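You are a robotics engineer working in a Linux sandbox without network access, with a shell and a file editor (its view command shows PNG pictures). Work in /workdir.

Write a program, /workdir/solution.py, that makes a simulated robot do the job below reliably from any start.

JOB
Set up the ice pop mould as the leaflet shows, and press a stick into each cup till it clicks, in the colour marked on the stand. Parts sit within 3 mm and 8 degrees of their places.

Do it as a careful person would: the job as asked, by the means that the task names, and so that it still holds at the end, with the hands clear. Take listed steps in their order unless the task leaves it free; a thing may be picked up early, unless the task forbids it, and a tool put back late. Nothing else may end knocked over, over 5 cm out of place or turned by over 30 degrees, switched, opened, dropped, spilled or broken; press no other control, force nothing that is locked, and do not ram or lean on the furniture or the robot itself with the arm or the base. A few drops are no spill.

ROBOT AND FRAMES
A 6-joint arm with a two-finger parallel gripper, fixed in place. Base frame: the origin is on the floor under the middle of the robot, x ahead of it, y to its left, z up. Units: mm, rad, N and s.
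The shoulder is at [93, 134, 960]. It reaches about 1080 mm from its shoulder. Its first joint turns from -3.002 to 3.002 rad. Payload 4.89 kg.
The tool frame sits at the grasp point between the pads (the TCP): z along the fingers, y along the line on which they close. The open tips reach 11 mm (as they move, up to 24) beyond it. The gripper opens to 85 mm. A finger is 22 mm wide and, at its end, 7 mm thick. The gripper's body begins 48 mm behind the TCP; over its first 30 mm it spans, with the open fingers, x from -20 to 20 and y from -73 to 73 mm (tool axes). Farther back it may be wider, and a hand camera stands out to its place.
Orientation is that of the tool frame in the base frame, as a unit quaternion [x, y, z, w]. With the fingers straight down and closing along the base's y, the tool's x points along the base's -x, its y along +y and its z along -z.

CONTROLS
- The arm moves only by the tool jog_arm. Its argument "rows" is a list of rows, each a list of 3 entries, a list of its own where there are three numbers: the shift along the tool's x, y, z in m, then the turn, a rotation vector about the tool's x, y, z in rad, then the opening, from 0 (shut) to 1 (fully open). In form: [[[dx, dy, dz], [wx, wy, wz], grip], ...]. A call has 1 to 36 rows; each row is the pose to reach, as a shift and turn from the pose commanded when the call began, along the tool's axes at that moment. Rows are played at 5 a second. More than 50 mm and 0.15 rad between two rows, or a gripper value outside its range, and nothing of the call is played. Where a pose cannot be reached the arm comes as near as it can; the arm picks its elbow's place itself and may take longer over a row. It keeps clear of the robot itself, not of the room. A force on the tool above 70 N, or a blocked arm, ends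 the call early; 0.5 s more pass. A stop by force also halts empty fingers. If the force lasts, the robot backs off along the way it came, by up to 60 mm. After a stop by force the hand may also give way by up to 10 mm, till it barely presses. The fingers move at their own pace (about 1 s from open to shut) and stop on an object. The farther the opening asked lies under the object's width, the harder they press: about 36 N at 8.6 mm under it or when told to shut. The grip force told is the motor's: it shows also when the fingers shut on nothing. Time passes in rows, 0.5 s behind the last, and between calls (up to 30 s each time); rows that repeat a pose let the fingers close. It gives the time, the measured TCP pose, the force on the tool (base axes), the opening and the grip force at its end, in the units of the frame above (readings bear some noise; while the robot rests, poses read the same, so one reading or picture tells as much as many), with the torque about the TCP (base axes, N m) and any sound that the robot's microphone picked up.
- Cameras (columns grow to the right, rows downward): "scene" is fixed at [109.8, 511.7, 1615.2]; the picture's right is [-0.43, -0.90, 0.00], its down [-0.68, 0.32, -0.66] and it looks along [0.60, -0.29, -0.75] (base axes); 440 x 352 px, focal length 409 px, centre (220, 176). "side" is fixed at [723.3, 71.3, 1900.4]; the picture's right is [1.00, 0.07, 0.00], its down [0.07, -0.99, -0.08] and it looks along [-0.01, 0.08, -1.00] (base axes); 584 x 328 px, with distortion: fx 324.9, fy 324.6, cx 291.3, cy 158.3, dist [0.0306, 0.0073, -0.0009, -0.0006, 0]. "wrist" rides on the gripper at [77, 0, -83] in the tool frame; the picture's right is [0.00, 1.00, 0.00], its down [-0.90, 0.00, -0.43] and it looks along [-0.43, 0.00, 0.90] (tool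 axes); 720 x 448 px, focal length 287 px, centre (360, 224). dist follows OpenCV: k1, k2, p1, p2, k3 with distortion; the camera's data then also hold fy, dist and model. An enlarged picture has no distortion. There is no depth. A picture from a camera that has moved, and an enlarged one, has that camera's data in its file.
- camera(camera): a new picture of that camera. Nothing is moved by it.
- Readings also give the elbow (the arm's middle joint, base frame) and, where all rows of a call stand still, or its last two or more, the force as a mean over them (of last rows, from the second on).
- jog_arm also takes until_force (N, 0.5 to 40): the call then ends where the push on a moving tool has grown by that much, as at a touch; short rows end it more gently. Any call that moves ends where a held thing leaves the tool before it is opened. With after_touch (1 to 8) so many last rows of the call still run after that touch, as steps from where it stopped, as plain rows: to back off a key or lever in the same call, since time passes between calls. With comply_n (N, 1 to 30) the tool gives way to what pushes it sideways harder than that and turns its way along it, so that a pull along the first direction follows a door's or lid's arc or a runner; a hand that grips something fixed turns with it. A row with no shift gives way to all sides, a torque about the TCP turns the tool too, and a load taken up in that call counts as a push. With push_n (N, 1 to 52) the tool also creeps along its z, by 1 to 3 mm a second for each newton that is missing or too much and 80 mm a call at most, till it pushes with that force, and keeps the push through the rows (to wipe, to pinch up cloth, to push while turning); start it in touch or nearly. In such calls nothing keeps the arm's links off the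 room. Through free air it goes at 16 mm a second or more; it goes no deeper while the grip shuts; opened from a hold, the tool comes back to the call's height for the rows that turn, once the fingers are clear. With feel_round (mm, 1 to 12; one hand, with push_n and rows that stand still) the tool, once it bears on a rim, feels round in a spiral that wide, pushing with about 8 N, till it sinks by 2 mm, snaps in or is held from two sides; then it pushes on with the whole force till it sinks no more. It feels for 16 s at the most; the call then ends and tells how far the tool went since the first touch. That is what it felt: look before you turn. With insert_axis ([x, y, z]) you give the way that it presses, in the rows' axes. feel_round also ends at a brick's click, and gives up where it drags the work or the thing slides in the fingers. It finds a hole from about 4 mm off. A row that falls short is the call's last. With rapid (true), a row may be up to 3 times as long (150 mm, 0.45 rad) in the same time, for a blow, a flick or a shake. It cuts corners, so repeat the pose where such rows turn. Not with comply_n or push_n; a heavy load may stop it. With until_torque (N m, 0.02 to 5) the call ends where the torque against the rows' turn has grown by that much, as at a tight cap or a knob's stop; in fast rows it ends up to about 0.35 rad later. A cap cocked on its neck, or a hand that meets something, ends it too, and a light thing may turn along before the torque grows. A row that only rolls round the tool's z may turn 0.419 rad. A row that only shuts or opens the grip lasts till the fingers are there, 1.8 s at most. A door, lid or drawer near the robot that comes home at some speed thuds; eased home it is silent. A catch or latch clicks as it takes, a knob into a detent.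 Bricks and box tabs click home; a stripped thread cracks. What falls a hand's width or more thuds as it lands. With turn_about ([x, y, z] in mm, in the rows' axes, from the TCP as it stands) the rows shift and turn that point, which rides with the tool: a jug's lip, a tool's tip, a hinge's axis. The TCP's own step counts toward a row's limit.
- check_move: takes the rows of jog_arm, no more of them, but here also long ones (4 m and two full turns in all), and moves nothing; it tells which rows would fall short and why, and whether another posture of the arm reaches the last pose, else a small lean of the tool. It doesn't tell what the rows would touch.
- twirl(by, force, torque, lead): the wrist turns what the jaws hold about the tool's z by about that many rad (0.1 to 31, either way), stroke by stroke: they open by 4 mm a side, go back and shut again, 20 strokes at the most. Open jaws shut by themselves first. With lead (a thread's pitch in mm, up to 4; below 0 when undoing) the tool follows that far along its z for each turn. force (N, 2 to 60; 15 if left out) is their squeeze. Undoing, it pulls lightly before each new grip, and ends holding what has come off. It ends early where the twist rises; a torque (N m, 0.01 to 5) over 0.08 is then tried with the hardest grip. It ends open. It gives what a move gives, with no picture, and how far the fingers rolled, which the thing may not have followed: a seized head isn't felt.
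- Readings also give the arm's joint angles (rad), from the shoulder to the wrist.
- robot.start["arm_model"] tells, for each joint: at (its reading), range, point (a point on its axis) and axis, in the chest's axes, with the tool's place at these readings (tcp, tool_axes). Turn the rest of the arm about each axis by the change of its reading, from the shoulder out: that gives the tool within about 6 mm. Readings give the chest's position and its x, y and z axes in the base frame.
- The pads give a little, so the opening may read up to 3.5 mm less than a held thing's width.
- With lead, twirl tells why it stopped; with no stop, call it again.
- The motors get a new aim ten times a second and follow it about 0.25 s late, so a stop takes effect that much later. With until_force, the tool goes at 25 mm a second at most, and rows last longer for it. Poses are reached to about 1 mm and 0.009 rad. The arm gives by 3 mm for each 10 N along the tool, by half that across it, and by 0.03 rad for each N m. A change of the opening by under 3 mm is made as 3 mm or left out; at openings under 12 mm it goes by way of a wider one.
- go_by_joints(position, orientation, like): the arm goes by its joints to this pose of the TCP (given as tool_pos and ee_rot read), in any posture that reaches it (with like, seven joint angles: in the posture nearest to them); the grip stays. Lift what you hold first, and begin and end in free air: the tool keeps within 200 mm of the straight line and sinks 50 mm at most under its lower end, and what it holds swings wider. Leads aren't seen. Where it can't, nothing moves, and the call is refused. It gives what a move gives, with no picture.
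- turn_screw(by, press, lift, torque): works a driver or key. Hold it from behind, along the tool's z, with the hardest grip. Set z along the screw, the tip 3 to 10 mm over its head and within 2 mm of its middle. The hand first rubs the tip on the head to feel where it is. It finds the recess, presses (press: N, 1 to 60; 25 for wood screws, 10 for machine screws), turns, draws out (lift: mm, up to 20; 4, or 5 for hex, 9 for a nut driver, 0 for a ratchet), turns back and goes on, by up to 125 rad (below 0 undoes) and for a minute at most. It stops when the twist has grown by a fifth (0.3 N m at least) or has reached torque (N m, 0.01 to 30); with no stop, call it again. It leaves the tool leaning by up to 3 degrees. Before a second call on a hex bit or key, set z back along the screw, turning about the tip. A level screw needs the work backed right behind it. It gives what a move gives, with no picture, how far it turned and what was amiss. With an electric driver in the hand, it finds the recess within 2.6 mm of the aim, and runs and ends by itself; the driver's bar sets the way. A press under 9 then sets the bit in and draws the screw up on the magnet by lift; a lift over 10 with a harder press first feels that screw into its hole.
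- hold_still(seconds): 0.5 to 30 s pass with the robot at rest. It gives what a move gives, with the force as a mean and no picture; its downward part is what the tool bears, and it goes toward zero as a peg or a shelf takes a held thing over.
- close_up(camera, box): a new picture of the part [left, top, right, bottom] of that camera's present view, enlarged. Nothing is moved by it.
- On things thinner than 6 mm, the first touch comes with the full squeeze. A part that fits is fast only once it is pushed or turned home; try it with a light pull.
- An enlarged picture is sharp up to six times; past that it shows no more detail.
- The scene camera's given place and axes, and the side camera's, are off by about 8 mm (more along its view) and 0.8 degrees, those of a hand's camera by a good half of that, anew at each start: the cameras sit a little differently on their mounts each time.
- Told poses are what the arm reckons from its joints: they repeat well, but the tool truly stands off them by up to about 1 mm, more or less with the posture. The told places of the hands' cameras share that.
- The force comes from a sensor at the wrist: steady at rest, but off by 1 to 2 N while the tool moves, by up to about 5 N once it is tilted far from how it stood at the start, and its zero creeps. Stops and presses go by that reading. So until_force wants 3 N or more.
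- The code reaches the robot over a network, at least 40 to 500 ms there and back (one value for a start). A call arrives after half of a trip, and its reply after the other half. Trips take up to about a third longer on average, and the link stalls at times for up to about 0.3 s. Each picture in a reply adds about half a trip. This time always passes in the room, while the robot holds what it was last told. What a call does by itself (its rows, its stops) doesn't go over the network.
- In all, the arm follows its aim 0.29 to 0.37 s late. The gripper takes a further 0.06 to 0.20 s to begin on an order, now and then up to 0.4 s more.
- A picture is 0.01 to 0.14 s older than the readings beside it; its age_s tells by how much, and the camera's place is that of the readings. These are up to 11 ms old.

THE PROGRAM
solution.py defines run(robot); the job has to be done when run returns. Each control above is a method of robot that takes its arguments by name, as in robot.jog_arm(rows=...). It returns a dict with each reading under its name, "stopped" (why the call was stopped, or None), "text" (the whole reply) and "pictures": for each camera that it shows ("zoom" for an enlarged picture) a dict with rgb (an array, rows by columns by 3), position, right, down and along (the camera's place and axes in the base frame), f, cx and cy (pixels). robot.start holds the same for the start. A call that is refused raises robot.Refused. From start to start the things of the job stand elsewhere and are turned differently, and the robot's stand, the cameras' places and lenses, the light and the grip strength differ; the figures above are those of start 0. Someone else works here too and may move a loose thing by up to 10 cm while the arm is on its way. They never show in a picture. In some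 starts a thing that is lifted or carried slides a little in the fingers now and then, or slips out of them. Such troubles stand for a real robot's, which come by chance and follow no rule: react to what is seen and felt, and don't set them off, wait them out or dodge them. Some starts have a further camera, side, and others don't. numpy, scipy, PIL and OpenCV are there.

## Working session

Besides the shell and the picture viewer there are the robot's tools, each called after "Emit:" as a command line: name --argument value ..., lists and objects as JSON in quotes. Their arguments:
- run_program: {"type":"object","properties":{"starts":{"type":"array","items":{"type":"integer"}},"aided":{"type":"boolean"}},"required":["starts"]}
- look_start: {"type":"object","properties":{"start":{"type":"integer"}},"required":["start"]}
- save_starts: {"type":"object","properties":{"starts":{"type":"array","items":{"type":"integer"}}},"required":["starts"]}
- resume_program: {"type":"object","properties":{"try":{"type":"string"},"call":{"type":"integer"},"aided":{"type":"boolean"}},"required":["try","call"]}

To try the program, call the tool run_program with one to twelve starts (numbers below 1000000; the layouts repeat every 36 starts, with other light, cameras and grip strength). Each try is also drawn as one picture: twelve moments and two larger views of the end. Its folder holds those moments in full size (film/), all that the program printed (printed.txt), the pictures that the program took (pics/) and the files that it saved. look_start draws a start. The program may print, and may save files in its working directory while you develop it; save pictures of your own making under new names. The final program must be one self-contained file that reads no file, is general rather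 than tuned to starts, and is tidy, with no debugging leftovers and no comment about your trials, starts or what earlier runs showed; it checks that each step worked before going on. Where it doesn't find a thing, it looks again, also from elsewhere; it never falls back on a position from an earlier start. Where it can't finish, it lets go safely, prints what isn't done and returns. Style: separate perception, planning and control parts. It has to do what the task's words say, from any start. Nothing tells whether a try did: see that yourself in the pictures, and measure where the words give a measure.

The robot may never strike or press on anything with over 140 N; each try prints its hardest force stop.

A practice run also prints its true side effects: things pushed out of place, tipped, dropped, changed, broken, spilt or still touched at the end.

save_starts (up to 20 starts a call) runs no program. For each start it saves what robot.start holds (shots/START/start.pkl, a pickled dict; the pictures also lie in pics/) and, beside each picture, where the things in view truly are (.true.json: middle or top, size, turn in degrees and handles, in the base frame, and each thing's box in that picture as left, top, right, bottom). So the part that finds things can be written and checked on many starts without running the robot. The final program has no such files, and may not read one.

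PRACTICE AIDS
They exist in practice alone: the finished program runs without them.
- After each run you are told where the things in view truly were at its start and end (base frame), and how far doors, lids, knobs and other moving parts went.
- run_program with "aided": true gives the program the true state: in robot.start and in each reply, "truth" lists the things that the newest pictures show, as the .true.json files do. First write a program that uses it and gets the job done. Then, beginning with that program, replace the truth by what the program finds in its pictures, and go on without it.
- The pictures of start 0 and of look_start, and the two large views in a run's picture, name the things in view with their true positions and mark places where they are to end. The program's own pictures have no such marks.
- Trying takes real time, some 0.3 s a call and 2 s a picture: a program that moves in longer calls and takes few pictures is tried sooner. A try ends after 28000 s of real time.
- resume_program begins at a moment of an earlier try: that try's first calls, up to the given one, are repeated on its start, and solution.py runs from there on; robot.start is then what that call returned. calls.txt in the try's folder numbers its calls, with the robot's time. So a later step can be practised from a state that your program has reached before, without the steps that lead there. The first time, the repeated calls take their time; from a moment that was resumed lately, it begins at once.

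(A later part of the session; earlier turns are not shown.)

```bash
cd /workdir && cat src/f_space.py
```

```text
# ======================================================================================
# Planning: where the arm can go
# ======================================================================================

class Kinematics:
    """The six-joint arm, solved in closed form for the elbow-up posture."""

    def __init__(self, start):
        model = start["arm_model"]
        points = np.array(model["point"]) + start["chest position"]
        axes = np.array(model["axis"])
        tcp = np.array(model["tcp"]) + start["chest position"]
        self.origin = points[0]
        self.upper = np.linalg.norm(np.cross(points[3] - points[1], axes[1]))
        self.fore = np.linalg.norm(np.cross(points[4] - points[3], axes[1]))
        self.side = (points[5] - points[0]) @ axes[1]
        self.wrist = abs((points[6] - points[5]) @ axes[5])
        self.hand = (tcp - points[5]) @ axes[6]
        self.limits = np.delete(np.array(model["range"]), 2, axis=0)

    def _directions(self, first):
        zero = np.zeros_like(first)
        return (np.stack([np.cos(first), np.sin(first), zero], -1),
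                np.stack([-np.sin(first), np.cos(first), zero], -1))

    def forward(self, joints):
        """Tool poses in the base frame, and the places of the arm's joints."""
        q = np.atleast_2d(joints)
        out, across = self._directions(q[:, 0])
        sin, cos = (lambda a: np.sin(a)[:, None]), (lambda a: np.cos(a)[:, None])
        fore_angle = q[:, 1] + q[:, 2]
        pitch = fore_angle - q[:, 3]
        elbow = self.origin + self.upper * (sin(q[:, 1]) * out + cos(q[:, 1]) * Z)
        wrist = elbow + self.fore * (sin(fore_angle) * out + cos(fore_angle) * Z)
        link = cos(pitch) * out - sin(pitch) * Z
        z = (-cos(pitch) * Z - sin(pitch) * out) * sin(q[:, 4]) + across * cos(q[:, 4])
        x = -link * cos(q[:, 5]) - np.cross(z, link) * sin(q[:, 5])
        knuckle = wrist + self.side * across
        centre = knuckle + self.wrist * link
        poses = np.tile(np.eye(4), (len(q), 1, 1))
        poses[:, :3] = np.stack([x, np.cross(z, x), z, centre + self.hand * z], -1)
        return poses, (elbow, wrist, knuckle, centre)

    def inverse(self, poses):
        """Joint angles for tool poses in the base frame; NaN where out of reach."""
        poses = np.reshape(poses, (-1, 4, 4))
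        x, z = poses[:, :3, 0], poses[:, :3, 2]
        centre = poses[:, :3, 3] - self.hand * z - self.origin
        dot = lambda a, b: np.sum(a * b, -1)
        with np.errstate(invalid="ignore", divide="ignore"):
            first = (np.arctan2(centre[:, 1], centre[:, 0])
                     - np.arcsin(self.side / np.hypot(centre[:, 0], centre[:, 1])))
            out, across = self._directions(first)
            fifth = np.arccos(np.clip(dot(z, across), -1, 1))
            pitch = np.arctan2(-dot(z, out), -z[:, 2])
            link = np.cos(pitch)[:, None] * out - np.sin(pitch)[:, None] * Z
            sixth = np.arctan2(-dot(x, np.cross(z, link)), -dot(x, link))
            wrist = centre - self.wrist * link
            ahead, up = dot(wrist, out), wrist[:, 2]
            elbow = np.arccos((ahead ** 2 + up ** 2 - self.upper ** 2 - self.fore ** 2)
                              / (2 * self.upper * self.fore))
            second = np.arctan2(ahead, up) - np.arctan2(self.fore * np.sin(elbow),
                                                        self.upper + self.fore * np.cos(elbow))
        return np.stack([first, second, elbow, second + elbow - pitch, fifth, sixth], -1)


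JOINT_MARGINS = np.array([0.1, 0.1, 0.14, 0.08, 0.1, 0.07])
WRIST_MARGIN = 0.3      # keeps the fifth joint off its singular position
BODY_RADIUS = 165.0     # the wrist has to stay this far from the first joint's axis
FAR = 40.0              # gaps are not measured beyond this


class Space:
    """What the arm can reach and what it would touch. Poses are in the board's frame."""

    def __init__(self, start):
        self.kinematics = Kinematics(start)
        self.frame = np.eye(4)

    @property
    def shoulder(self):
        return apply(invert(self.frame), self.kinematics.origin)

    def joints(self, tools):
        return self.kinematics.inverse(self.frame @ np.asarray(tools))

    def tools(self, joints):
        return invert(self.frame) @ self.kinematics.forward(joints)[0]

    def allowed(self, joints, share=1.0):
        """Whether postures keep that share of the margins to the arm's limits and to the robot's body."""
        arm = self.kinematics
        low, high = arm.limits.T
        inside = (joints > low + share * JOINT_MARGINS) & (joints < high - share * JOINT_MARGINS)
        ahead = arm.upper * np.sin(joints[..., 1]) + arm.fore * np.sin(joints[..., 1] + joints[..., 2])
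        return inside.all(-1) & (np.sin(joints[..., 4]) > share * WRIST_MARGIN) & (ahead > BODY_RADIUS + 25 * share)

    def _balls(self, joints, opening, load):
        """Centres and radii of balls round hand, load and arm, and the hand's gap to the forearm."""
        tools, places = self.kinematics.forward(joints)
        elbow, wrist, knuckle, centre = places
        pads, rest = hand_balls(float(opening))
        hand = np.vstack([pads, rest + (0, 0, 0, 2.0)] + ([] if load is None else [load]))
        centres, radii = [apply(tools, hand[:, :3])], [hand[:, 3]]
        across, link, z = unit(knuckle - wrist), unit(centre - knuckle), tools[:, :3, 2]
        for a, b, count, radius in ((elbow, elbow + 140 * across, 3, 68), (elbow, wrist, 11, 48),
                                    (wrist - 25 * across, knuckle, 6, 55), (knuckle - 25 * link, centre, 5, 55),
                                    (centre - 25 * z, centre, 2, 55), (centre, centre + 90 * z, 4, 46)):
            centres.append(np.linspace(a, b, count, axis=1))
            radii.append(np.full(count, radius))
        big = hand[:, 3] > 9
        apart = np.linalg.norm(centres[0][:, big, None] - centres[2][:, None], axis=-1).min(-1)
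        own_gap = (apart - hand[big, 3]).min(-1) - 60
        return apply(invert(self.frame), np.concatenate(centres, 1)), np.concatenate(radii), own_gap

    def gaps(self, joints, opening, bodies, load=None):
        """For each posture, the least gap to the table, to the arm itself and to each body."""
        openings = np.broadcast_to(np.round(opening), len(joints))
        result = np.empty((len(joints), 2 + len(bodies)))
        for value in np.unique(openings):
            centres, radii, own_gap = self._balls(joints[openings == value], value, load)
            result[openings == value] = np.column_stack([(centres[..., 2] - radii).min(1), own_gap,
                                                         ball_gaps(centres, radii, bodies)])
        return result.clip(max=FAR)

    def along(self, first, last, straight):
        """Closely spaced postures between two others, with the TCP on a line or left to swing."""
        ends = self.tools([first, last])
        count = int(max(distance(*ends) / 8, np.abs(last - first).max() / 0.04)) + 2
        joints = np.linspace(first, last, count)
        if straight:
            tools = self.tools(joints)
            tools[:, :3, 3] = line(ends[0, :3, 3], ends[1, :3, 3], count)
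            joints = self.joints(tools)
            if not self.allowed(joints[1:-1], 0.5).all() or np.abs(np.diff(joints, axis=0)).max() > 0.2:
                return None
        return joints

    def raised(self, tool, height):
        """The posture with the tool at least this high, drawn toward the robot if need be."""
        if tool[2, 3] >= height:
            return self.joints(tool)[0]
        inward = unit((self.shoulder - tool[:3, 3]) * (1, 1, 0))
        tools = [pose((height - tool[2, 3]) * Z + pull * inward) @ tool for pull in range(0, 240, 15)]
        joints = self.joints(tools)
        joints = joints[self.allowed(joints) & (abs(joints[:, 5] - self.joints(tool)[0, 5]) < 1)]
        return joints[0] if len(joints) else None

    def route(self, start, goal, opening, bodies, load=None, room=20.0):
        """The lowest clear path from one tool pose to another, or None. An empty hand travels high."""
        ends = self.joints([start, goal])
        if not np.isfinite(ends).all():
            return None
        at_ends = (self.gaps(ends, opening, bodies, load) - 1.5).clip(max=3)
        heights = (0, 110, 140, 170, 210, 260, 330, 420)[2 * (load is None and distance(start, goal) > 100):]
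        for straight, height in sorted(itertools.product((True, False), heights),
                                       key=lambda option: option[1] + 120 * (not option[0])):
            stops = [ends[0], self.raised(start, height), self.raised(goal, height), ends[1]]
            if any(stop is None for stop in stops):
                continue
            legs = [self.along(a, b, straight) for a, b in zip(stops, stops[1:])]
            if any(leg is None for leg in legs):
                continue
            joints = np.vstack(legs)
            tools = self.tools(joints)
            aside = np.linalg.norm(tools[:, None, :2, 3] - np.array([start, goal])[:, :2, 3], axis=-1)
            needed = (at_ends + 0.25 * aside[..., None]).min(1).clip(max=room)
            if (self.gaps(joints, opening, bodies, load) >= needed).all():
                return tools
        return None


def ball_gaps(centres, radii, bodies):
    """The least gap between each set of balls and each body, up to FAR."""
    result = np.full((len(centres), len(bodies)), FAR)
    top = max((apply(body.pose, body.shape.corners)[:, 2].max() for body in bodies), default=0)
    sets, balls = np.nonzero(centres[..., 2] - radii < top + FAR)
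    points, sizes = centres[sets, balls], radii[balls]

    def box_gap(places, low, high):
        return np.linalg.norm(np.maximum(np.maximum(low - places, places - high), 0), axis=1)

    for column, body in enumerate(bodies):
        corners = apply(body.pose, body.shape.corners)
        near = np.flatnonzero(box_gap(points, corners.min(0), corners.max(0)) - sizes < FAR)
        local = apply(invert(body.pose), points[near])
        for solid in body.shape.solids:
            gap = box_gap(local, solid.low, solid.high) - sizes[near]
            close = gap < FAR / 2
            gap[close] = np.maximum(solid.gap(local[close]) - sizes[near][close],
                                    np.where(gap[close] > -sizes[near][close], gap[close], -np.inf))
            np.minimum.at(result[:, column], sets[near], gap)
    return result


def aimed(eye, target, roll):
    """The tool pose whose camera, at the eye, sees the target a little above the fingers."""
    camera = pose(eye, axes_from(np.subtract(target, eye), np.cross(-Z, heading(roll))))
    return camera @ turn(-0.2 * X) @ invert(CAMERA_IN_TOOL)


def overview_poses(space, eye, target, roll):
    """Reachable tool poses near a wanted view, the nearest first."""
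    inward = unit((space.shoulder - eye) * (1, 1, 0))
    tools = np.array([aimed(eye + pull * inward, target, roll + rad(extra))
                      for pull in range(0, 400, 20) for extra in (0, 15, -15, 30, -30)])
    return tools[space.allowed(space.joints(tools), 2.0)]


def in_sight(tools, places):
    """For each tool pose, which places its camera sees well, clear of the fingers."""
    local = np.array([apply(invert(tool @ CAMERA_IN_TOOL), places) for tool in tools])
    across, down = np.moveaxis(local[..., :2] / local[..., 2:].clip(min=1), -1, 0)
    return (np.abs(across) < 1.1) & (-0.65 < down) & (down < 0.15) & (np.linalg.norm(local, axis=-1) < 650)


def further_overviews(space, places, taken):
    """Reachable tool poses that see places which the poses taken so far see too seldom, the best first."""
    eyes = grid((-480, 481), (-180, 181), (420, 421), step=120.0).reshape(-1, 3)
    tools = np.array([aimed(eye, (eye[0] + aside, 30, 0), roll)
                      for eye in eyes for aside in (-150, 0, 150) for roll in rad(np.arange(0, 360, 30))])
    tools = tools[space.allowed(space.joints(tools), 2.0)]
    lacking = np.maximum(3 - in_sight(taken, places).sum(0), 0) ** 2
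    gains = in_sight(tools, places) @ lacking
    for tool in taken:
        gains[np.linalg.norm(tools[:, :3, 3] - tool[:3, 3], axis=1) < 100] = 0
    return tools[np.argsort(-gains)[:np.count_nonzero(gains)]]
```

```bash
cd /workdir && cat src/g_plan.py
```

```text
# ======================================================================================
# Planning: how to take a part
# ======================================================================================

BACK_OFF = 50.0         # the hand comes in, and leaves, along its own axis over this length
PAD_HALF = 11.0
RELEASE_PLAY = 9.0      # the fingers open by this much to let go
BROAD_GRIP = 14.0       # below this opening, a stick's handle is held by its broad faces
STEEP = rad(35)         # up to this slant, a grip counts as one from above

# For each place of holding, the directions that may come to lie along the closing line, and the widths there.
HANDLE_FLATS = ((Y, 2 * HANDLE_HALF[1]), (X, 2 * HANDLE_HALF[0]))
STEM_FLATS = ((Y, 2 * STEM_HALF[1]), (X, 2 * STEM_HALF[0]))
RAIL_FLATS = ((Y, 2 * RAIL_HALF[1]),)


@dataclasses.dataclass
class Hold:
    """A way to hold a part, in the part's frame."""
    point: tuple
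    axes: np.ndarray
    width: float            # of the part between the pads
    depth: float            # how far the finger tips may go beyond the point
    cost: float
    flats: tuple = ()

    @property
    def widest(self):
        """The width between the pads if the part is rolled the worst way."""
        return max(self.width, np.linalg.norm([width for _, width in self.flats]))

    @property
    def shut_width(self):
        """The width at which the fingers come to rest, having turned the part onto its nearest flat."""
        return min(self.flats, key=lambda flat: flat[1] / ((flat[0] @ self.axes[:, 1]) ** 2 + 1e-9),
                   default=(Y, self.width))[1]

    def settled(self, grip, opening):
        """A part's pose in the tool once the pads have turned it flat between them, and the doubt that is left."""
        flat, width = min(self.flats, key=lambda flat: abs(flat[1] - 1 - opening), default=(Y, np.inf))
        if not -3.5 < opening - width < 1.5:
            return grip, NEAR
        direction, point = grip[:3, :3] @ flat, apply(grip, self.point)
        axis = np.cross(direction, np.copysign(1, direction[1]) * Y)
        swing = turn(unit(axis) * np.arccos(min(abs(direction[1]), 1)))
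        return pose(point * (1, 0, 1)) @ swing @ pose(-point) @ grip, np.r_[2.5 - flat, 0.02 + 0.03 * flat]


@dataclasses.dataclass
class Grasp:
    hold: Hold
    tool: np.ndarray
    opening: float          # of the fingers on the way in
    cost: float


def slant_of(grip):
    """The angle between the fingers and a held part's downward axis; grip is its pose in the tool."""
    return np.arccos(np.clip(-grip[2, 2], -1, 1))


def jaw_axes(roll, slant, bank=0.0):
    """Tool axes in a part's frame: closing along heading(roll), and slanted off straight down."""
    approach = np.sin(slant) * np.cross(Z, heading(roll)) - np.cos(slant) * Z
    return np.column_stack([np.cross(heading(roll), approach), heading(roll), approach]) @ turn(bank * X)[:3, :3]


def rolls_of(part, step):
    """Turns about a part's axis; on a lying part, the first of them is level."""
    level = np.arctan2(part.pose[2, 0], -part.pose[2, 1]) if is_lying(part) else 0.0
    return level + rad(np.arange(0, 360, step))


def rail_holds(part):
    for x, slant, bank, depth in itertools.product((0, -25, 25, -55, 55, -80, 80), range(-50, 51, 10),
                                                   (0, -4, 4, -8, 8), (8.0, 3.5)):
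        yield Hold((x, 0, 0), jaw_axes(np.pi / 2, rad(slant), rad(bank)), 2 * RAIL_HALF[1], depth,
                   (x / 45) ** 2 + (bank / 6) ** 2, RAIL_FLATS)


def cup_holds(part):
    for roll, slant in itertools.product(rolls_of(part, 15), rad(np.arange(0, 150, 10))):
        if slant < rad(75):
            yield Hold((0, 0, 77), jaw_axes(roll, slant), 2 * COLLAR_RADIUS, 5.0, 0.0)
        if slant > rad(45):
            yield Hold((0, 0, 45), jaw_axes(roll, slant), 29.0, 9.0, 0.5)


def handle_hold(roll, slant, z):
    across = np.abs(heading(roll)[:2])
    twist = np.arctan2(*across)
    depth = (z - DISC_TOP - 1.5 - PAD_HALF * np.sin(slant)) / max(np.cos(slant), 0.01)
    return Hold((0, 0, z), jaw_axes(roll, slant), 2 * (HANDLE_HALF - 1) @ across + 2, min(depth, 14),
                0.8 * np.sin(2 * twist) ** 2 + 1.2 * np.sin(twist) ** 2 + 0.03 * (z - 20), HANDLE_FLATS)


def end_hold(roll, slant, aside):
    """By the handle's very end, with only one edge of the pads on it."""
    hold = handle_hold(roll, slant, 31)
    outward = hold.axes[:, 0] * np.sign(hold.axes[2, 0])
    return dataclasses.replace(hold, point=hold.point + aside * outward, cost=hold.cost + aside / 4)


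def stem_hold(roll, slant, z, depth=7.0):
    across = np.abs(heading(roll)[:2])
    return Hold((0, 0, z), jaw_axes(roll, slant), 2 * STEM_HALF @ across, depth, 2 - z / 50 - across[0] / 2, STEM_FLATS)


def rim_hold(roll, bank=0.0):
    axes = np.column_stack([np.cross(Z, -heading(roll)), Z, -heading(roll)]) @ turn(bank * X)[:3, :3]
    return Hold(DISC_RADIUS * heading(roll) + DISC_TOP / 2 * Z, axes, DISC_TOP, 5.0, 3.5 + 8 * abs(bank))


def stick_holds(part):
    """By the handle; and, only to move a stick that lies badly, by the stem or by the disc's rim."""
    for roll, slant in itertools.product(rolls_of(part, 15), rad(np.arange(0, 160, 7.5))):
        yield from (handle_hold(roll, slant, z) for z in ((20, 28) if slant < rad(100) else (27,)))
        yield from (stem_hold(roll, slant, z) for z in (-25, -42) if slant > rad(75))
    yield from map(rim_hold, rolls_of(part, 7.5))


def last_resort_holds(part):
    """Closely spaced holds at the outermost places of a stick that is hard to get at."""
    for roll in rolls_of(part, 4):
        yield from (rim_hold(roll, bank) for bank in rad([-16, -12, -8, -4, 4, 8, 12, 16]))
        yield from (stem_hold(roll, slant, z, 5.0) for slant in rad(np.arange(30, 166, 3)) for z in (-47, -55))
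        yield from (end_hold(roll, slant, aside) for slant in rad(np.arange(60, 166, 3)) for aside in (0, 4, 8))


HOLDS = dict(rail=rail_holds, cup=cup_holds, stick=stick_holds)


def grasps_on(part, holds):
    """Grasps from above, each as deep as the surface under the part allows. It is hard to see
    how a lying part is rolled, so the fingers had better open for the worst case."""
    grasps = []
    for hold in holds(part):
        point, axes = apply(part.pose, hold.point), part.pose[:3, :3] @ hold.axes
        if axes[2, 2] > -0.4 or abs(axes[2, 1]) > 0.8:
            continue
        roomy = hold.widest if is_lying(part) else hold.width
        for opening, extra in {hold.width + 7: 2.5, roomy + 7: 0.8, roomy + 14: 0.0}.items():
            corner = PAD_HALF * abs(axes[2, 0]) + (opening / 2 + 7.5) * abs(axes[2, 1])
            depths = {min(hold.depth, (point[2] - floor - 1.8 - corner) / -axes[2, 2]) for floor in (0, BOARD_TOP)}
            for depth in (depth for depth in depths if depth >= 1):
                tool = pose(point + (depth - finger_tip(hold.width)) * axes[:, 2], axes)
                cost = hold.cost + extra + 2 * np.exp(-depth / 3)
                grasps += [Grasp(hold, side, 2 * round(opening / 2), cost) for side in (tool, tool * (-1, -1, 1, 1))]
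    return grasps


def followed(grasp, part, before):
    """The tool pose of a grasp that was planned when the part was thought to be at another pose."""
    anchor = np.multiply(grasp.hold.point, (part.kind == "rail", 0, 1))
    old, new = apply(before, anchor), apply(part.pose, anchor)
    if is_lying(part) or part.kind != "stick":
        new[2] = old[2]
    a, b = (T[:2, 2 if is_lying(part) else 0] for T in (before, part.pose))
    swing = wrap(np.arctan2(b[1], b[0]) - np.arctan2(a[1], a[0]), np.pi)
    return pose(new) @ turn(swing * Z) @ pose(-old) @ grasp.tool


def with_ways_out(tools, lift):
    """For each tool pose: itself, backed off along its axis, and lifted straight up."""
    return np.stack([tools, tools @ shift(z=-BACK_OFF), shift(z=lift) @ tools], axis=1)


@dataclasses.dataclass
class Margins:
    """How near to its limits the arm may go. A plan leaves room for what turns out otherwise."""
    share: float            # of the margins at the joints
    lean: float             # of the fingers, from straight down
    gap: float              # to other things


PLANNED, NEEDED = Margins(1.0, rad(80), 0.8), Margins(0.6, rad(88), -1.2)


def posture_costs(space, stages, margins=PLANNED):
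    """The joint angles for sets of tool poses, and what each set costs; inf where out of reach."""
    joints = space.joints(stages.reshape(-1, 4, 4)).reshape(stages.shape[:2] + (6,))
    lean = np.arccos(np.clip(-stages[:, 0, 2, 2], -1, 1))
    costs = (lean / rad(50)) ** 2 + 4 * np.exp(-joints[..., 2].min(1) / 0.25)
    usable = space.allowed(joints, margins.share).all(1) & (np.ptp(joints[..., 5], axis=1) < 1) & (lean < margins.lean)
    return joints, np.where(usable, costs, np.inf)


def clearance_costs(space, joints, opening, width, bodies, margins=PLANNED):
    """What it costs to pass this near to other things, open on the way in and shut on the way up."""
    there, backed, lifted = np.moveaxis(joints, 1, 0)
    least = np.full(len(joints), FAR)
    for postures, openings in ((there, opening), (there, width), ((2 * there + backed) / 3, opening),
                               (backed, opening), ((there + lifted) / 2, width)):
        left = np.flatnonzero(least > margins.gap)
        gaps = space.gaps(postures[left], np.broadcast_to(openings, len(joints))[left], bodies)
        gaps[:, 0] = np.where(gaps[:, 0] > margins.gap, FAR, -FAR)
        least[left] = np.minimum(least[left], gaps.min(1))
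    return np.where(least > margins.gap, 2.5 * np.exp(-(least - 1) / 3.5), np.inf)


def lift_for(part):
    """How far a part has to go straight up to come free."""
    return 70.0 if part.kind == "stick" and not is_lying(part) else 40.0


def usable_grasps(space, part, others, holds, extra_cost=lambda grasp: 0.0):
    """The grasps that the arm can make, the best first."""
    grasps = grasps_on(part, holds)
    for grasp in grasps:
        grasp.cost += extra_cost(grasp)
    grasps = [grasp for grasp in grasps if np.isfinite(grasp.cost)]
    if not grasps:
        return []
    joints, costs = posture_costs(space, with_ways_out(np.array([grasp.tool for grasp in grasps]), lift_for(part)))
    left = np.flatnonzero(np.isfinite(costs))
    openings, widths = np.array([(grasp.opening, 2 * round(grasp.hold.width / 2)) for grasp in grasps])[left].T
    costs[left] += clearance_costs(space, joints[left], openings, widths, others)
    costs[left] += np.where(space.gaps(joints[left, 0], widths + 4, [part])[:, 2] > 0.3, 0, np.inf)
    for grasp, cost in zip(grasps, costs):
        grasp.cost += cost
    return sorted((grasp for grasp in grasps if np.isfinite(grasp.cost)), key=lambda grasp: grasp.cost)


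# ======================================================================================
# Planning: where to put a part
# ======================================================================================

MOST_ATTEMPTS = 10      # moves for one seat


@dataclasses.dataclass(eq=False)
class Seat:
    """A part's place in the mould, and the seats that have to be filled before it."""
    name: str
    kind: str
    place: np.ndarray       # in the stand's frame
    column: int = None
    supports: tuple = ()
    part: Body = None
    clicked: bool = False
    squared: bool = False   # whether the pads held the stick's handle by its broad faces as it went in
    attempts: int = 0
    setbacks: int = 0

    def _offset(self, part, stand):
        return invert(stand.pose @ self.place) @ part.pose

    def fits(self, part, stand):
        """Whether a part is seen in this place. Pegs, holes and plugs centre it better than it can be
        seen; but a stick turns freely, unless the pads have squared it."""
        off = self._offset(part, stand)
        turned = 0.0 if self.kind == "cup" else abs(wrap(yaw_of(off), np.pi))
        return np.linalg.norm(off[:3, 3]) < 6 and tilt_of(off) < rad(7) and turned < rad(10 if self.squared else 4)

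    def harbours(self, part, stand):
        """Whether a stick stands with its stem in this seat's cup."""
        off = self._offset(part, stand)
        return (self.kind == part.kind == "stick" and tilt_of(off) < rad(30) and off[2, 3] < -STICK_TIP - 10
                and np.linalg.norm(apply(off, -off[2, 3] * Z)[:2]) < CUP_BORE)


def leaflet_steps():
    """The seats of the mould, step by step as the leaflet lists them."""
    rows, columns = (("back", ROW_Y), ("front", -ROW_Y)), list(enumerate(zip(("left", "middle", "right"), CUP_XS)))
    rail_top = WALL_TOP + 2 * RAIL_HALF[2]
    rails = [Seat(f"{row} rail", "rail", shift(0, y, rail_top - RAIL_HALF[2])) for row, y in rows]
    cups = [[Seat(f"{row} {side} cup", "cup", shift(x, y, rail_top - COLLAR_FOOT), column, (rail,))
             for column, (side, x) in columns] for (row, y), rail in zip(rows, rails)]
    sticks = [[Seat(cup.name.replace("cup", "stick"), "stick", cup.place @ shift(z=CUP_HEIGHT), cup.column, (cup,))
               for cup in row] for row in cups]
    return [rails] + cups + sticks


def turned_about(places, count):
    turns = [turn(yaw * Z) for yaw in np.arange(count) * 2 * np.pi / count]
    return np.reshape([place @ each for place in places for each in turns], (-1, 4, 4))


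class ToSeat:
    """The goal of putting a part in its place. Loosely, a stick is only stood in its cup, turned
    any way; in place, it stands there already and is only turned and pressed."""

    def __init__(self, seat, stand, loosely=False, in_place=False):
        self.seat, self.stand, self.loosely, self.in_place = seat, stand, loosely, in_place
        self.lift = dict(rail=26.0, cup=82.0, stick=72.0)[seat.kind]

    @property
    def place(self):
        return self.stand.pose @ self.seat.place

    def suits(self, slant, width):
        """What a grip costs for this goal; inf where it will not do. Held from the side by its
        narrow faces, a stick pivots too easily to be pressed home."""
        if self.seat.kind == "rail":
            return (slant / rad(20)) ** 2
        by_edges = self.seat.kind == "stick" and width > BROAD_GRIP and not self.loosely
        return 2 * (slant / rad(65)) ** 2 if slant < (STEEP if self.in_place or by_edges else rad(77)) else np.inf

    def places(self, part, grip, others):
        """Poses at which to let go of the part, and their costs."""
        if part.kind != "cup" and not self.loosely:
            return turned_about([self.place], 2), np.zeros(2)
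        drops, costs = ((9, 18, 28), (0, 0.4, 0.8)) if self.loosely else ((0, 3, 6, 9), (0, 0.75, 1.5, 2.25))
        return turned_about([self.place @ shift(z=drop) for drop in drops], 24), np.repeat(costs, 24)


RESTING_TILT = dict(cup=rad(85), stick=rad(107))
FOOTPRINT = dict(cup=60.0, stick=45.0)      # the ground has to be level this far round a part


class ToParking:
    """The goal of putting a part down on free ground, so that it is easy to take again."""
    lift = 40.0
    loosely = in_place = False

    def __init__(self, scene, shoulder):
        self.scene, self.shoulder = scene, shoulder

    def suits(self, slant, width):
        return 0.0

    def _spots(self, kind):
        """Places that lie wholly on the board or wholly on the table, and well within reach."""
        spots = grid((-440, 441), (-135, 226), (0, 1), step=40.0).reshape(-1, 3)
        outside = np.maximum(np.abs(spots[:, 0]) - BOARD_X[1], np.abs(spots[:, 1] - np.mean(BOARD_Y)) - np.ptp(BOARD_Y) / 2)
        spots[outside < 0, 2] = BOARD_TOP
        spots = apply(self.scene.board.pose, spots[np.abs(outside) > FOOTPRINT[kind]])
        reach = np.linalg.norm((spots - self.shoulder)[:, :2], axis=1)
        return spots[over_table(spots - FOOTPRINT[kind] * Y, self.scene.front) & (reach < 850)]

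    def places(self, part, grip, others):
        """Poses at which to let go of the part, and their costs. A rail goes onto a pair of rests."""
        board = self.scene.board
        raised = [body for body in others if body is not board]
        if part.kind == "rail":
            poses, costs = turned_about([board.pose @ start for start in RAIL_STARTS], 2), np.zeros(4)
        else:
            raised.append(Body("fixtures", FIXTURES, board.pose))
            poses, costs = self._on_the_ground(part, grip, raised)
        balls = LOAD_BALLS[part.kind]
        clear = ball_gaps(apply(poses, balls[:, :3]), balls[:, 3], raised).min(1) > 8
        return np.concatenate([poses[clear], shift(z=5) @ poses[clear]]), np.r_[costs[clear], costs[clear] + 2]

    def _on_the_ground(self, part, grip, raised):
        upright = part.kind == "cup" and slant_of(grip) < rad(65)
        rest = np.eye(4)
        if not upright:
            rests = turn(RESTING_TILT[part.kind] * Y) @ turned_about([np.eye(4)], 72)
            rest = rests[np.argmin((rests @ invert(grip))[:, 2, 2])]
        rest = shift(z=-apply(rest, part.shape.corners)[:, 2].min()) @ rest
        spots = self._spots(part.kind)
        room = np.min([body.gap(spots + 20 * Z) for body in raised], axis=0)
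        best = np.argsort(-room.clip(max=130) + np.linalg.norm(spots, axis=1) / 20)[:10]
        poses = turned_about([pose(spot) for spot in spots[best]], 12) @ rest
        costs = np.repeat((130 - room[best].clip(max=130)) / 40, 12)
        if not upright:
            to_robot = unit((self.shoulder - poses[:, :3, 3])[:, :2])
            off = np.arccos(np.clip(np.sum(to_robot * unit(poses[:, :2, 2]), 1), -1, 1))
            costs += ((off - rad(35)) / rad(40)) ** 2
        return poses, costs


@dataclasses.dataclass
class Placing:
    goal: object
    part: np.ndarray        # the part's pose when it is let go
    tool: np.ndarray
    cost: float


def load_of(part, grip):
    """A held part as balls in the tool frame."""
    balls = LOAD_BALLS[part.kind]
    return np.column_stack([apply(grip, balls[:, :3]), balls[:, 3]])


def placings(space, part, grip, width, goal, others, hand, margins=PLANNED):
    """The ways to let go of a held part at its goal, the best first. Short ways from the hand are preferred."""
    poses, costs = goal.places(part, grip, others)
    if not len(poses):
        return []
    tools = poses @ invert(grip)
    joints, posture = posture_costs(space, with_ways_out(tools, goal.lift), margins)
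    way = np.abs(joints[:, 2] - space.joints(hand)).max(1)
    costs = costs + posture + np.nan_to_num(0.1 * way + 0.4 * np.minimum(way / 0.15, 1))
    if goal.in_place:
        costs[way > 2] = np.inf
    left = np.flatnonzero(np.isfinite(costs))
    costs[left] += clearance_costs(space, joints[left], width + RELEASE_PLAY, width, others, margins)
    return [Placing(goal, poses[i], tools[i], costs[i]) for i in np.argsort(costs) if np.isfinite(costs[i])]


# ======================================================================================
# Planning: the next move
# ======================================================================================

@dataclasses.dataclass
class Move:
    part: Body
    grasp: Grasp
    grip: np.ndarray        # the part's pose in the tool, as expected
    placing: Placing

    @property
    def goal(self):
        return self.placing.goal

    @property
    def cost(self):
        return self.grasp.cost + self.placing.cost


class Planner:
    """Chooses the moves that build the mould, in the leaflet's order."""

    def __init__(self, space, scene, steps):
        self.space, self.scene, self.steps = space, scene, steps
        self.within_reach = set()       # sticks that can still be taken when the mould is built
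        self.failed = []                # tool poses of grasps that led to a setback

    def open_seats(self):
        """The empty seats of the earliest step that is not done."""
        for step in self.steps:
            seats = [seat for seat in step if not seat.part and seat.attempts < MOST_ATTEMPTS
                     and all(support.part for support in seat.supports)]
            if seats:
                return sorted(seats, key=lambda seat: seat.setbacks // 2)
        return []

    def next_move(self, hand):
        """The seat to work for and the move to make, or None."""
        seats = self.open_seats()
        for seat in seats:
            move = self._fetching(hand) if seat is seats[0] else None
            move = move or self._toward(seat, hand)
            if move:
                return seat, move
        return None

    def _fetching(self, hand):
        """A move that brings a stick nearer while the growing mould does not yet bar the way to it."""
        scene = self.scene
        built = [Body(seat.kind, SHAPES[seat.kind], scene.stand.pose @ seat.place) for seat in scene.seats]
        for part in scene.loose:
            if part.kind != "stick" or part in self.within_reach or part.parkings > 2 or self._harbour(part):
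                continue
            grasps = usable_grasps(self.space, part, scene.obstacles(*scene.loose, *scene.seated) + built, stick_holds)
            if grasps and grasps[0].cost < 9:
                self.within_reach.add(part)
                continue
            move = self._best_move(part, ToParking(scene, self.space.shoulder), hand)
            if move and not (grasps and grasps[0].cost < move.grasp.cost + 1.5):
                return move
        return None

    def _harbour(self, part):
        return next((seat for seat in self.scene.seats if seat.harbours(part, self.scene.stand)), None)

    def _toward(self, seat, hand):
        """The move that leaves the least to do for this seat."""
        scene = self.scene
        parts = [part for part in scene.loose if part.kind == seat.kind
                 and (part.kind != "stick" or part.tint == scene.marks[seat.column])]
        for part in parts:
            if self._harbour(part) is seat:
                return self._best_move(part, ToSeat(seat, scene.stand, in_place=True), hand)
        parts = sorted((part for part in parts if not self._harbour(part)),
                       key=lambda part: (is_lying(part), np.linalg.norm(part.pose[:2, 3])))
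        best, least = None, np.inf
        for number, part in enumerate(parts):
            if best and number >= 2:
                break
            goals = [(ToSeat(seat, scene.stand), 0.0)]
            goals += [(ToSeat(seat, scene.stand, loosely=True), 3.0)] * (part.kind == "stick")
            goals += [(ToParking(scene, self.space.shoulder), (2.5 if part.kind == "rail" else 11.0) + 5 * part.parkings)]
            for goal, rest in goals:
                move = self._best_move(part, goal, hand) if rest + 1.5 < least else None
                if move and move.cost + rest < least:
                    best, least = move, move.cost + rest
        return best

    def _best_move(self, part, goal, hand):
        """The best way in which a part can be brought to a goal, or None."""
        def extra_cost(grasp):
            failures = sum(alike(grasp.tool, tool, 25, 0.25) for tool in self.failed)
            return goal.suits(slant_of(grasp.hold.axes), grasp.hold.shut_width) + 2.5 * failures

        others, moves, tried = self.scene.obstacles(part), [], []
        grasps = usable_grasps(self.space, part, others, HOLDS[part.kind], extra_cost)
        if not grasps and part.kind == "stick" and isinstance(goal, ToParking):
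            grasps = usable_grasps(self.space, part, others, last_resort_holds, extra_cost)
        for grasp in grasps:
            width = grasp.hold.shut_width
            grip, _ = grasp.hold.settled(invert(grasp.tool) @ part.pose, width)
            if any(alike(grip, other, 3, 0.05) for other in tried):
                continue
            tried.append(grip)
            found = placings(self.space, part, grip, width, goal, others, grasp.tool)
            moves += [Move(part, grasp, grip, placing) for placing in found[:1]]
            if len(moves) >= 6 or len(tried) >= 60:
                break
        return next((move for move in sorted(moves, key=lambda move: move.cost) if self._passable(move, hand)), None)

    def _passable(self, move, hand):
        """Whether there are clear ways to the part, and on with it to its goal."""
        grasp, part, route = move.grasp, move.part, self.space.route
        if route(hand, grasp.tool @ shift(z=-BACK_OFF), grasp.opening, self.scene.obstacles()) is None:
            return False
        return move.goal.in_place or route(
            shift(z=lift_for(part)) @ grasp.tool, shift(z=move.goal.lift) @ move.placing.tool, grasp.hold.width,
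            self.scene.obstacles(part), load_of(part, move.grip)) is not None
```

```bash
cd /workdir && cat src/h_arm.py src/i_survey.py src/j_hand.py src/k_job.py
```

```text
# ======================================================================================
# Control: the arm
# ======================================================================================

class Setback(Exception):
    """A step did not work out; the job looks again and plans anew."""


class SecondThought(Setback):
    """A close look has shown a part otherwise than was planned for; a new plan is enough."""


MAX_ROWS = 36


def paced(tools, step, angle=0.13):
    """Poses along a path, one for each row, starting and ending softly."""
    steps = np.array([step_between(a, b) for a, b in zip(tools, tools[1:])])
    effort = np.maximum(np.linalg.norm(steps[:, :3], axis=1) / step, np.linalg.norm(steps[:, 3:], axis=1) / angle)
    progress = np.r_[0, np.cumsum(effort + 1e-9)]
    count = int(np.ceil(progress[-1]))
    speeds = np.r_[1 / 3, 2 / 3, np.ones(count - 2), 2 / 3, 1 / 3] if count > 2 else np.ones(count)
    places = np.interp(np.cumsum(speeds) / speeds.sum() * progress[-1], progress, np.arange(len(tools)))
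    index = np.minimum(places.astype(int), len(steps) - 1)
    return [tools[i] @ nudge(steps[i] * (place - i)) for i, place in zip(index, places)]


class Arm:
    """Moves the arm, works the gripper and takes pictures. Poses are in the board's frame."""

    def __init__(self, robot, space):
        self.robot, self.space, self.lens = robot, space, Lens()
        self.reply = robot.start
        self.asked_opening = FULL_OPENING
        self.aim = self._reading()      # the commanded pose, in the base frame
        self.error = np.eye(4)          # how the tool stood off its aim at the latest picture
        self.latched = False            # whether a push fit was last heard going home, or coming out

    def _listen(self, reply):
        for sound in str(reply.get("heard")).lower().split(","):
            self.latched = "click" in sound or "snap" in sound or (self.latched and "pop" not in sound)
        return reply

    def _reading(self):
        return pose(self.reply["tool_pos"], Rotation.from_quat(self.reply["ee_rot"]).as_matrix())

    @property
    def pose(self):
        """Where the tool is meant to be."""
        return invert(self.space.frame) @ self.aim @ self.error

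    @property
    def opening(self):
        return self.reply["opening"]

    @property
    def holding(self):
        return self.opening > self.asked_opening + 1.2

    @property
    def push(self):
        """How hard the tool presses down."""
        return self.reply["ft_force"][2]

    def _row(self, step):
        return [(step[:3] / 1000).tolist(), step[3:].tolist(), float(np.clip(self.asked_opening / FULL_OPENING, 0, 1))]

    def play(self, tools, rest=0, **options):
        """Sends one row for each pose, then rests; tells whether all rows were played."""
        aims = [self.space.frame @ tool @ invert(self.error) for tool in list(tools) + [tools[-1]] * rest]
        for first in range(0, len(aims), MAX_ROWS):
            batch = aims[first:first + MAX_ROWS]
            rows = [self._row(step_between(self.aim, aim)) for aim in batch]
            self.reply = self._listen(self.robot.jog_arm(rows=rows, **options))
            if self.reply["stopped"] and "until_force" in options:
                way, gone = step_between(self.aim, batch[-1]), step_between(self.aim, self._reading())
                self.aim = self.aim @ nudge(way * (gone[:3] @ way[:3]) / max(way[:3] @ way[:3], 1.0))
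                return False
            if self.reply["stopped"] or distance(self._reading(), batch[-1]) > 15:
                self.aim, self.error = self._reading(), np.eye(4)
                return False
            self.aim = batch[-1]
        return True

    def follow(self, path, step=40.0):
        self.error = np.eye(4)
        return self.play(paced([self.pose] + list(path[1:]), step), rest=2)

    def move(self, tool, step=15.0, rest=0, **options):
        """A straight move."""
        return self.play(paced([self.pose, tool], step), rest, **options)

    def feel_down(self):
        """Presses down lightly and feels round in a small spiral till the held part sinks into its place."""
        self.reply = self.robot.jog_arm(rows=[self._row(np.zeros(6))] * 5, push_n=8, feel_round=4,
                                        insert_axis=(-self.aim[2, :3]).tolist())
        self.aim, self.error = self._reading(), np.eye(4)

    def ease(self):
        """Stops pressing down, without leaving the place."""
        held_back = self._reading()[2, 3] - self.aim[2, 3]
        if held_back > 1:
            self.move(shift(z=held_back) @ self.pose, rest=1)

    def set_opening(self, opening):
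        self.asked_opening = opening
        self.play([self.pose], rest=2)

    def look(self):
        picture = self._listen(self.robot.camera(camera="wrist"))["pictures"]["wrist"]
        view = View(picture, self.space.frame, self.lens, self.opening)
        self.error = invert(self.aim) @ self.space.frame @ view.tool
        return view
# ======================================================================================
# Control: looking round
# ======================================================================================

# Each overview: where the camera stands, what it looks at, and which way is up in the picture.
OVERVIEWS = [((0, -250, 330), (0, 0, 30), 90), ((290, -160, 400), (280, 10, 0), 90),
             ((250, 60, 400), (300, 40, 0), 0), ((60, 190, 400), (140, 50, 0), -40),
             ((-250, 170, 400), (-230, 30, 0), 200), ((-40, 0, 420), (-40, 40, 0), 140)]
FURTHER_OVERVIEWS = 4       # chosen to show the places that these leave out
WATCHED = grid((-520, 521), (-160, 241), (40, 41), step=40.0).reshape(-1, 3)
FIRST_LOOKS = [((-40, -120, 540), (0, 30, 0), 90), ((-200, -160, 560), (-60, 30, 0), 90)]
# Until the table has been seen, the arm keeps out of these boxes: the work, and all behind it.
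UNSEEN = [Body("unseen", Shape(plain=[box((-500, 500), (-180, 300), (0, 150)),
                                      box((-500, 500), (300, 700), (0, 330))]), np.eye(4))]


class Surveyor:
    """Finds the board, sets the frame on it, and takes overviews of the table."""

    def __init__(self, arm):
        self.arm, self.space = arm, arm.space
        self.rounds = 0

    def _view_from(self, tools, obstacles):
        """A list with the view from the first of these tool poses that the arm gets to, or an empty one."""
        for tool in tools[:20]:
            path = self.space.route(self.arm.pose, tool, self.arm.opening, obstacles)
            if path is not None:
                return [self.arm.look()] if self.arm.follow(path) else []
        return []

    def _views_from(self, viewpoints, obstacles, offset):
        return [view for eye, target, roll in viewpoints for view in
                self._view_from(overview_poses(self.space, np.add(eye, offset), target, rad(roll)), obstacles)]

    def _overviews(self, obstacles, offset):
        views = self._views_from(OVERVIEWS, obstacles, offset)
        for _ in range(FURTHER_OVERVIEWS if views else 0):
            views += self._view_from(further_overviews(self.space, WATCHED, [view.tool for view in views]), obstacles)
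        return views

    def _reframe(self, board_pose, views, bodies=()):
        self.space.frame = self.space.frame @ board_pose
        for view in views:
            view.told = invert(board_pose) @ view.told
        for body in bodies:
            body.pose = invert(board_pose) @ body.pose

    def _glances(self):
        """The pictures given at the start; then new ones, with the hand raised and swung to both sides."""
        yield [View(picture, np.eye(4), Lens()) for picture in self.arm.robot.start["pictures"].values()]
        raised = self.space.joints(shift(z=150) @ self.arm.pose)[0]
        for swing in (0.0, 0.5, -0.5, 1.0, -1.0):
            path = self.space.route(self.arm.pose, self.space.tools(raised + swing * np.eye(6)[0])[0], FULL_OPENING, [])
            if path is not None and self.arm.follow(path):
                yield [self.arm.look()]

    def _find_board(self):
        """Sets the frame roughly on the board."""
        for views in self._glances():
            found = [board for board in map(locate_board, views) if board is not None]
            if found:
                break
        else:
            raise Setback("the board is not to be seen")
        self._reframe(found[np.argmax(board_scorer(views)(np.array(found)))], views)
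        higher = max(self.arm.pose[2, 3] + 130 - FIRST_LOOKS[0][0][2], 0)
        looks = self._views_from(FIRST_LOOKS, [], (0, 0, higher))
        seeds = [shift(*place) for place in grid((-150, 151), (-150, 151), (-120, 151), step=20.0).reshape(-1, 3)]
        board = search(board_scorer(looks), np.array(seeds), (12, 12, 12, 0, 0, 0.05))
        self._reframe(board, [])

    def first_survey(self, seats):
        self._find_board()
        views = self._overviews(UNSEEN, (0, 0, 0))
        if len(views) < 3:
            raise Setback("the table cannot be looked over")
        self.arm.lens.gain = TABLE_COLOUR / table_colour(views)
        bodies = calibrate(views)
        if not bodies or bodies[0].kind != "board":
            raise Setback("the board does not look as it should")
        self._reframe(levelled(bodies[0].pose, bodies[0].pose[2, 3]), views, bodies)
        stands = [body for body in bodies if body.kind == "stand"] + [Body("stand", STAND, STAND_START, "white")]
        scene = Scene(seats, bodies[0], stands[0], [body for body in bodies if body.kind == "rail"], table_front(views))
        scene.update(views)
        return scene

    def survey(self, scene):
        """Looks the table over anew, from slightly other places each time."""
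        self.rounds += 1
        scene.update(self._overviews(scene.obstacles() + UNSEEN, 35 * heading(2.4 * self.rounds)))


# ======================================================================================
# Control: taking and placing
# ======================================================================================

CLEAR_HEIGHT = 190.0
TOUCH = 5.0                                         # N; the push that counts as a touch
STEM_DRAG = 18.0                                    # N; more than the drag of a stem going into its cup
PRESS_FORCES = (14.0, 24.0, 34.0, 42.0)             # N
SURE_PRESS = 36.0                                   # N; more than any push fit needs
SQUEEZE = dict(rail=7.0, cup=4.0, stick=30.0)       # the opening asked lies this far under the width
PLAY = dict(rail=3.0, cup=4.0, stick=46.0)          # first touched lower than this, a part has found its place


class Hand:
    """Picks parts up and puts them down, checking each step by sight and touch."""

    def __init__(self, arm, scene):
        self.arm, self.space, self.scene = arm, arm.space, scene
        self.held = self.grip = None    # the part in the fingers, and its pose in the tool frame
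        self.grip_doubt = NEAR
        self.lifted_from = None         # the tool's pose before the lift, while the part hangs free

    def make(self, move, wary):
        """Carries a move out. If wary, it first makes sure of the things round the part, too."""
        self._take(move.part, move.grasp, wary)
        self.arm.latched = move.goal.in_place and move.goal.seat.clicked
        if not move.goal.in_place:
            self._lift()
            self._measure_grip(self.arm.look())
        self._put(move.goal)

    def put_away(self):
        """Lets go of whatever is still held, on free ground or where it came from, and rises."""
        if self.lifted_from is not None and self.arm.holding:
            with contextlib.suppress(Setback):
                self._put(ToParking(self.scene, self.space.shoulder))
        if self.lifted_from is not None and self.arm.holding:
            with contextlib.suppress(Setback):
                self._go(shift(z=lift_for(self.held) + 10) @ self.lifted_from)
            self.arm.move(shift(z=self.lifted_from[2, 3] - self.arm.pose[2, 3]) @ self.arm.pose, until_force=TOUCH)
        if self.held and self.arm.holding:
            self._let_go()
        self.held = self.lifted_from = None
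        self._rise()

    def _go(self, tool):
        """Travels to a pose by a clear way."""
        path = self._route(tool)
        if path is None:
            raise Setback("there is no clear way")
        if not self.arm.follow(path):
            raise Setback("the move was cut short")

    def _route(self, tool):
        load = load_of(self.held, self.grip) if self.held else None
        return self.space.route(self.arm.pose, tool, self.arm.opening, self.scene.obstacles(self.held), load)

    def _rise(self):
        """Brings the empty hand up, clear of all the work."""
        joints = self.space.raised(self.arm.pose, CLEAR_HEIGHT)
        if joints is not None and self.arm.pose[2, 3] < CLEAR_HEIGHT - 5:
            tool = self.space.tools(joints)[0]
            try:
                self._go(tool)
            except Setback:
                self.arm.move(tool, until_force=2 * TOUCH)

    def _take(self, part, grasp, wary):
        """Shuts the fingers on a part."""
        self.arm.set_opening(grasp.opening)
        self._go(grasp.tool @ shift(z=-BACK_OFF))
        tool = self._aim_at(part, grasp, wary)
        self.arm.move(tool @ shift(z=-BACK_OFF + 5))
        if not self.arm.move(tool, until_force=TOUCH):
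            if distance(self.arm.pose, tool) > min(4, grasp.hold.depth - 2):
                self.arm.move(tool @ shift(z=-BACK_OFF))
                raise Setback(f"the fingers met something on the way to a {part.kind}")
            self.arm.move(shift(z=0.8) @ self.arm.pose)
        self.arm.set_opening(max(grasp.hold.width - SQUEEZE[part.kind], 0))
        self.held, self.grip = part, invert(self.arm.pose) @ part.pose
        if not self.arm.holding:
            self._let_go(grasp.opening)
            raise Setback(f"the fingers shut beside a {part.kind}")
        self.grip, self.grip_doubt = grasp.hold.settled(self.grip, self.arm.opening)

    def _aim_at(self, part, grasp, wary):
        """Looks at the part from close by, and lets the planned grasp follow it."""
        scene, before, views, others = self.scene, part.pose, [self.arm.look()], self.scene.things(part)
        if not confirm(views, part, others, NEAR, nearby(views, part, others)):
            raise Setback(f"a {part.kind} is not where it was seen")
        if wary and any(is_missing(views, other, scene.things(other)) for other in scene.loose
                        if other is not part and distance(other.pose, grasp.tool) < 250):
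            raise Setback("something near has been moved")
        tool = followed(grasp, part, before)
        if not alike(tool, grasp.tool, 8, rad(15)):
            raise SecondThought(f"the {part.kind} lies otherwise than it seemed")
        return tool

    def _lift(self):
        start = self.arm.pose
        if not self.arm.move(shift(z=lift_for(self.held)) @ start, rest=2, until_force=2 * TOUCH):
            if self.arm.holding:
                self.arm.move(start, until_force=TOUCH)
            raise Setback(f"a {self.held.kind} did not come up")
        self.lifted_from = start

    def _measure_grip(self, view):
        """Finds how the part sits in the fingers, also after it has slid."""
        part, others = self.held, self.scene.things(self.held)
        part.pose = view.tool @ self.grip
        if not confirm([view], part, others, self.grip_doubt, nearby([view], part, others, view.tool[:3, 1])):
            raise Setback(f"the {part.kind} is not seen in the fingers")
        self.grip = invert(view.tool) @ part.pose

    def _placings(self, goal):
        return placings(self.space, self.held, self.grip, self.arm.opening, goal,
                        self.scene.obstacles(self.held), self.arm.pose, NEEDED)

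    def _choose_placing(self, goal):
        """The best way to the goal for the part as it is held, or else to a goal on the way there."""
        goals = [goal] if np.isfinite(goal.suits(slant_of(self.grip), self.arm.opening)) else []
        if isinstance(goal, ToSeat):
            goals += [ToSeat(goal.seat, goal.stand, loosely=True)] * (self.held.kind == "stick")
            goals += [ToParking(self.scene, self.space.shoulder)]
        for option in goals:
            for placing in self._placings(option)[:8]:
                if self._route(shift(z=option.lift) @ placing.tool) is not None:
                    return placing
        raise Setback(f"the {self.held.kind} cannot be put down as it is held")

    def _hover(self, goal):
        """Brings the held part over its goal, and corrects by sight till it hangs right."""
        for attempt in range(6):
            placing = self._choose_placing(goal)
            goal, above = placing.goal, shift(z=placing.goal.lift) @ placing.tool
            if attempt and alike(self.arm.pose, above, 5, 0.05):
                return placing
            self._go(above)
            view = self.arm.look()
            self._measure_grip(view)
            trust = 0.0 if self.held.kind == "rail" else 0.5    # a rail hides most of the stand
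            if isinstance(goal, ToSeat) and not self.scene.follow_mould(view, trust):
                raise Setback("the stand is not where it was seen")
        raise Setback(f"the {self.held.kind} keeps shifting in the fingers")

    def _has_sunk(self, placing):
        """Whether the held part is low enough to have found its place."""
        goal, play = placing.goal, 20.0
        if isinstance(goal, ToSeat):
            play = PLAY[self.held.kind] - goal.loosely * (placing.part[2, 3] - goal.place[2, 3])
        return self.arm.pose[2, 3] - placing.tool[2, 3] < play

    def _feel_for_pegs(self, placing):
        """A rail has little play on its pegs. If it rests on them, it is pressed a little, and then moved about."""
        if self.arm.holding and not self._has_sunk(placing):
            self.arm.move(shift(z=-1.5) @ placing.tool, step=2.0, until_force=2 * TOUCH)
        if self.arm.holding and not self._has_sunk(placing):
            self.arm.feel_down()

    def _lower(self, goal):
        """Lowers the held part till it has found its place; after a miss it looks and tries again."""
        for _ in range(4):
            placing = self._hover(goal)
            goal, above = placing.goal, shift(z=placing.goal.lift) @ placing.tool
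            self.arm.move(above, rest=1)
            self.arm.move(shift(z=-1.5) @ placing.tool, step=5.0, until_force=TOUCH)
            if self.held.kind == "rail":
                self._feel_for_pegs(placing)
            if not self.arm.holding:
                raise Setback(f"the {self.held.kind} slipped out")
            if self._has_sunk(placing):
                self.lifted_from = None
                return placing
            self.arm.move(shift(z=above[2, 3] - self.arm.pose[2, 3]) @ self.arm.pose, rest=2)
        raise Setback(f"the {self.held.kind} does not go into its place")

    def _set_straight(self, goal):
        """Turns a stick that stands in its cup upright and the right way round, at its present height."""
        found = self._placings(goal)
        if not found:
            raise Setback("the stick cannot be turned as it is held")
        now = self.arm.pose @ self.grip
        way = step_between(now, shift(z=max(now[2, 3] - found[0].part[2, 3], 0)) @ found[0].part)
        path = [now @ nudge(share * way) @ invert(self.grip) for share in np.linspace(0, 1, 20)]
        if not self.arm.play(paced(path, 3.0), rest=1):
            raise Setback("the stick does not turn")
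        return found[0]

    def _push_in(self, placing):
        """Pushes a stick into its cup and then, unless it is to stay loose, harder and harder till it clicks.
        The hardest pushes are kept for a grip from above; from the side, the stick would pivot in the fingers."""
        arm, tool, goal = self.arm, placing.tool, placing.goal
        if arm.pose[2, 3] > tool[2, 3] + 4:
            arm.move(tool, step=5.0, until_force=STEM_DRAG)
        for force in PRESS_FORCES[:0 if goal.loosely else 2 if slant_of(self.grip) > STEEP else None]:
            if not arm.latched:
                arm.move(shift(z=-0.5 * force) @ tool, step=2.0, until_force=float(np.clip(force - arm.push, 3, 40)))
        arm.latched |= arm.push > SURE_PRESS
        goal.seat.squared = not goal.loosely and arm.opening < BROAD_GRIP
        arm.ease()

    def _let_go(self, opening=None):
        self.held.pose = self.arm.pose @ self.grip
        self.held = self.lifted_from = None
        self.arm.set_opening(opening or self.arm.opening + RELEASE_PLAY)
        self.arm.move(self.arm.pose @ shift(z=-BACK_OFF), rest=2, until_force=2 * TOUCH)

    def _put(self, goal):
        """Puts the held part down, and makes sure that it is there."""
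        part, scene = self.held, self.scene
        placing = self._set_straight(goal) if goal.in_place else self._lower(goal)
        goal, seating = placing.goal, isinstance(placing.goal, ToSeat)
        if seating and part.kind == "stick":
            self._push_in(placing)
        self._let_go()
        views, others = [self.arm.look()], scene.things(part)
        guesses = nearby(views, part, others)
        if seating:
            goal.seat.clicked = self.arm.latched
            guesses = itertools.chain([pose(goal.place[:3, 3], axes_from(Z, part.pose[:3, 0]))], guesses)
        if not confirm(views, part, others, NEAR, guesses):
            raise Setback(f"the {part.kind} is not seen where it was put")
        if seating and goal.seat.fits(part, scene.stand) and (part.kind != "stick" or goal.seat.clicked):
            scene.put_in(part, goal.seat)
            scene.follow_mould(views[0])
        self._rise()
# ======================================================================================
# Control: the job
# ======================================================================================

MOST_SURVEYS = 3        # in a row, for a part that is not found or cannot be reached


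class Job:
    """Works through the leaflet's steps. After any setback it looks again and plans anew."""

    def __init__(self, robot):
        self.robot, self.space = robot, Space(robot.start)
        self.arm = Arm(robot, self.space)
        self.surveyor = Surveyor(self.arm)
        self.steps = leaflet_steps()
        self.seats = [seat for step in self.steps for seat in step]
        self.scene = self.hand = self.planner = None
        self.surveys = 0                # since the latest move

    def begin(self):
        self.scene = self.surveyor.first_survey(self.seats)
        self.hand = Hand(self.arm, self.scene)
        self.planner = Planner(self.space, self.scene, self.steps)
        self.surveys = 1

    def survey(self):
        self.surveyor.survey(self.scene)
        self.surveys += 1

    def advance(self, seat, move):
        """Makes one move toward filling the seat."""
        seat.attempts += 1
        move.part.parkings += isinstance(move.goal, ToParking)
        self.surveys = 0
        try:
            self.hand.make(move, wary=seat.setbacks < 2)
        except SecondThought:
            pass
        except (Setback, self.robot.Refused) as setback:
            print(f"{seat.name}: {setback}")
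            seat.setbacks += 1
            self.planner.failed.append(move.grasp.tool)
            self.hand.put_away()
            self.survey()

    def work(self):
        """Fills the seats. The work is looked over before the first stick goes in, and at the end."""
        sticks_begun = False
        while (seats := self.planner.open_seats()) or not self.surveys:
            if not self.surveys and (not seats or seats[0].kind == "stick" and not sticks_begun):
                self.survey()
                continue
            sticks_begun |= seats[0].kind == "stick"
            choice = self.planner.next_move(self.arm.pose)
            if choice:
                self.advance(*choice)
            elif self.surveys < MOST_SURVEYS:
                self.survey()
            else:
                for seat in seats:
                    print(f"{seat.name}: no way is found to bring a part there")
                    seat.attempts = MOST_ATTEMPTS

    def run(self):
        try:
            if not self.scene:
                self.begin()
            self.work()
        except Exception as error:      # whatever has gone wrong, the hand has to end empty and clear
            print(f"The job is given up: {error}")
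            if self.hand:
                    self.hand.put_away()
        left = [seat.name for seat in self.seats if not seat.part]
        print(f"Not done: {', '.join(left)}." if left else "The mould is set up.")


def run(robot):
    Job(robot).run()
```

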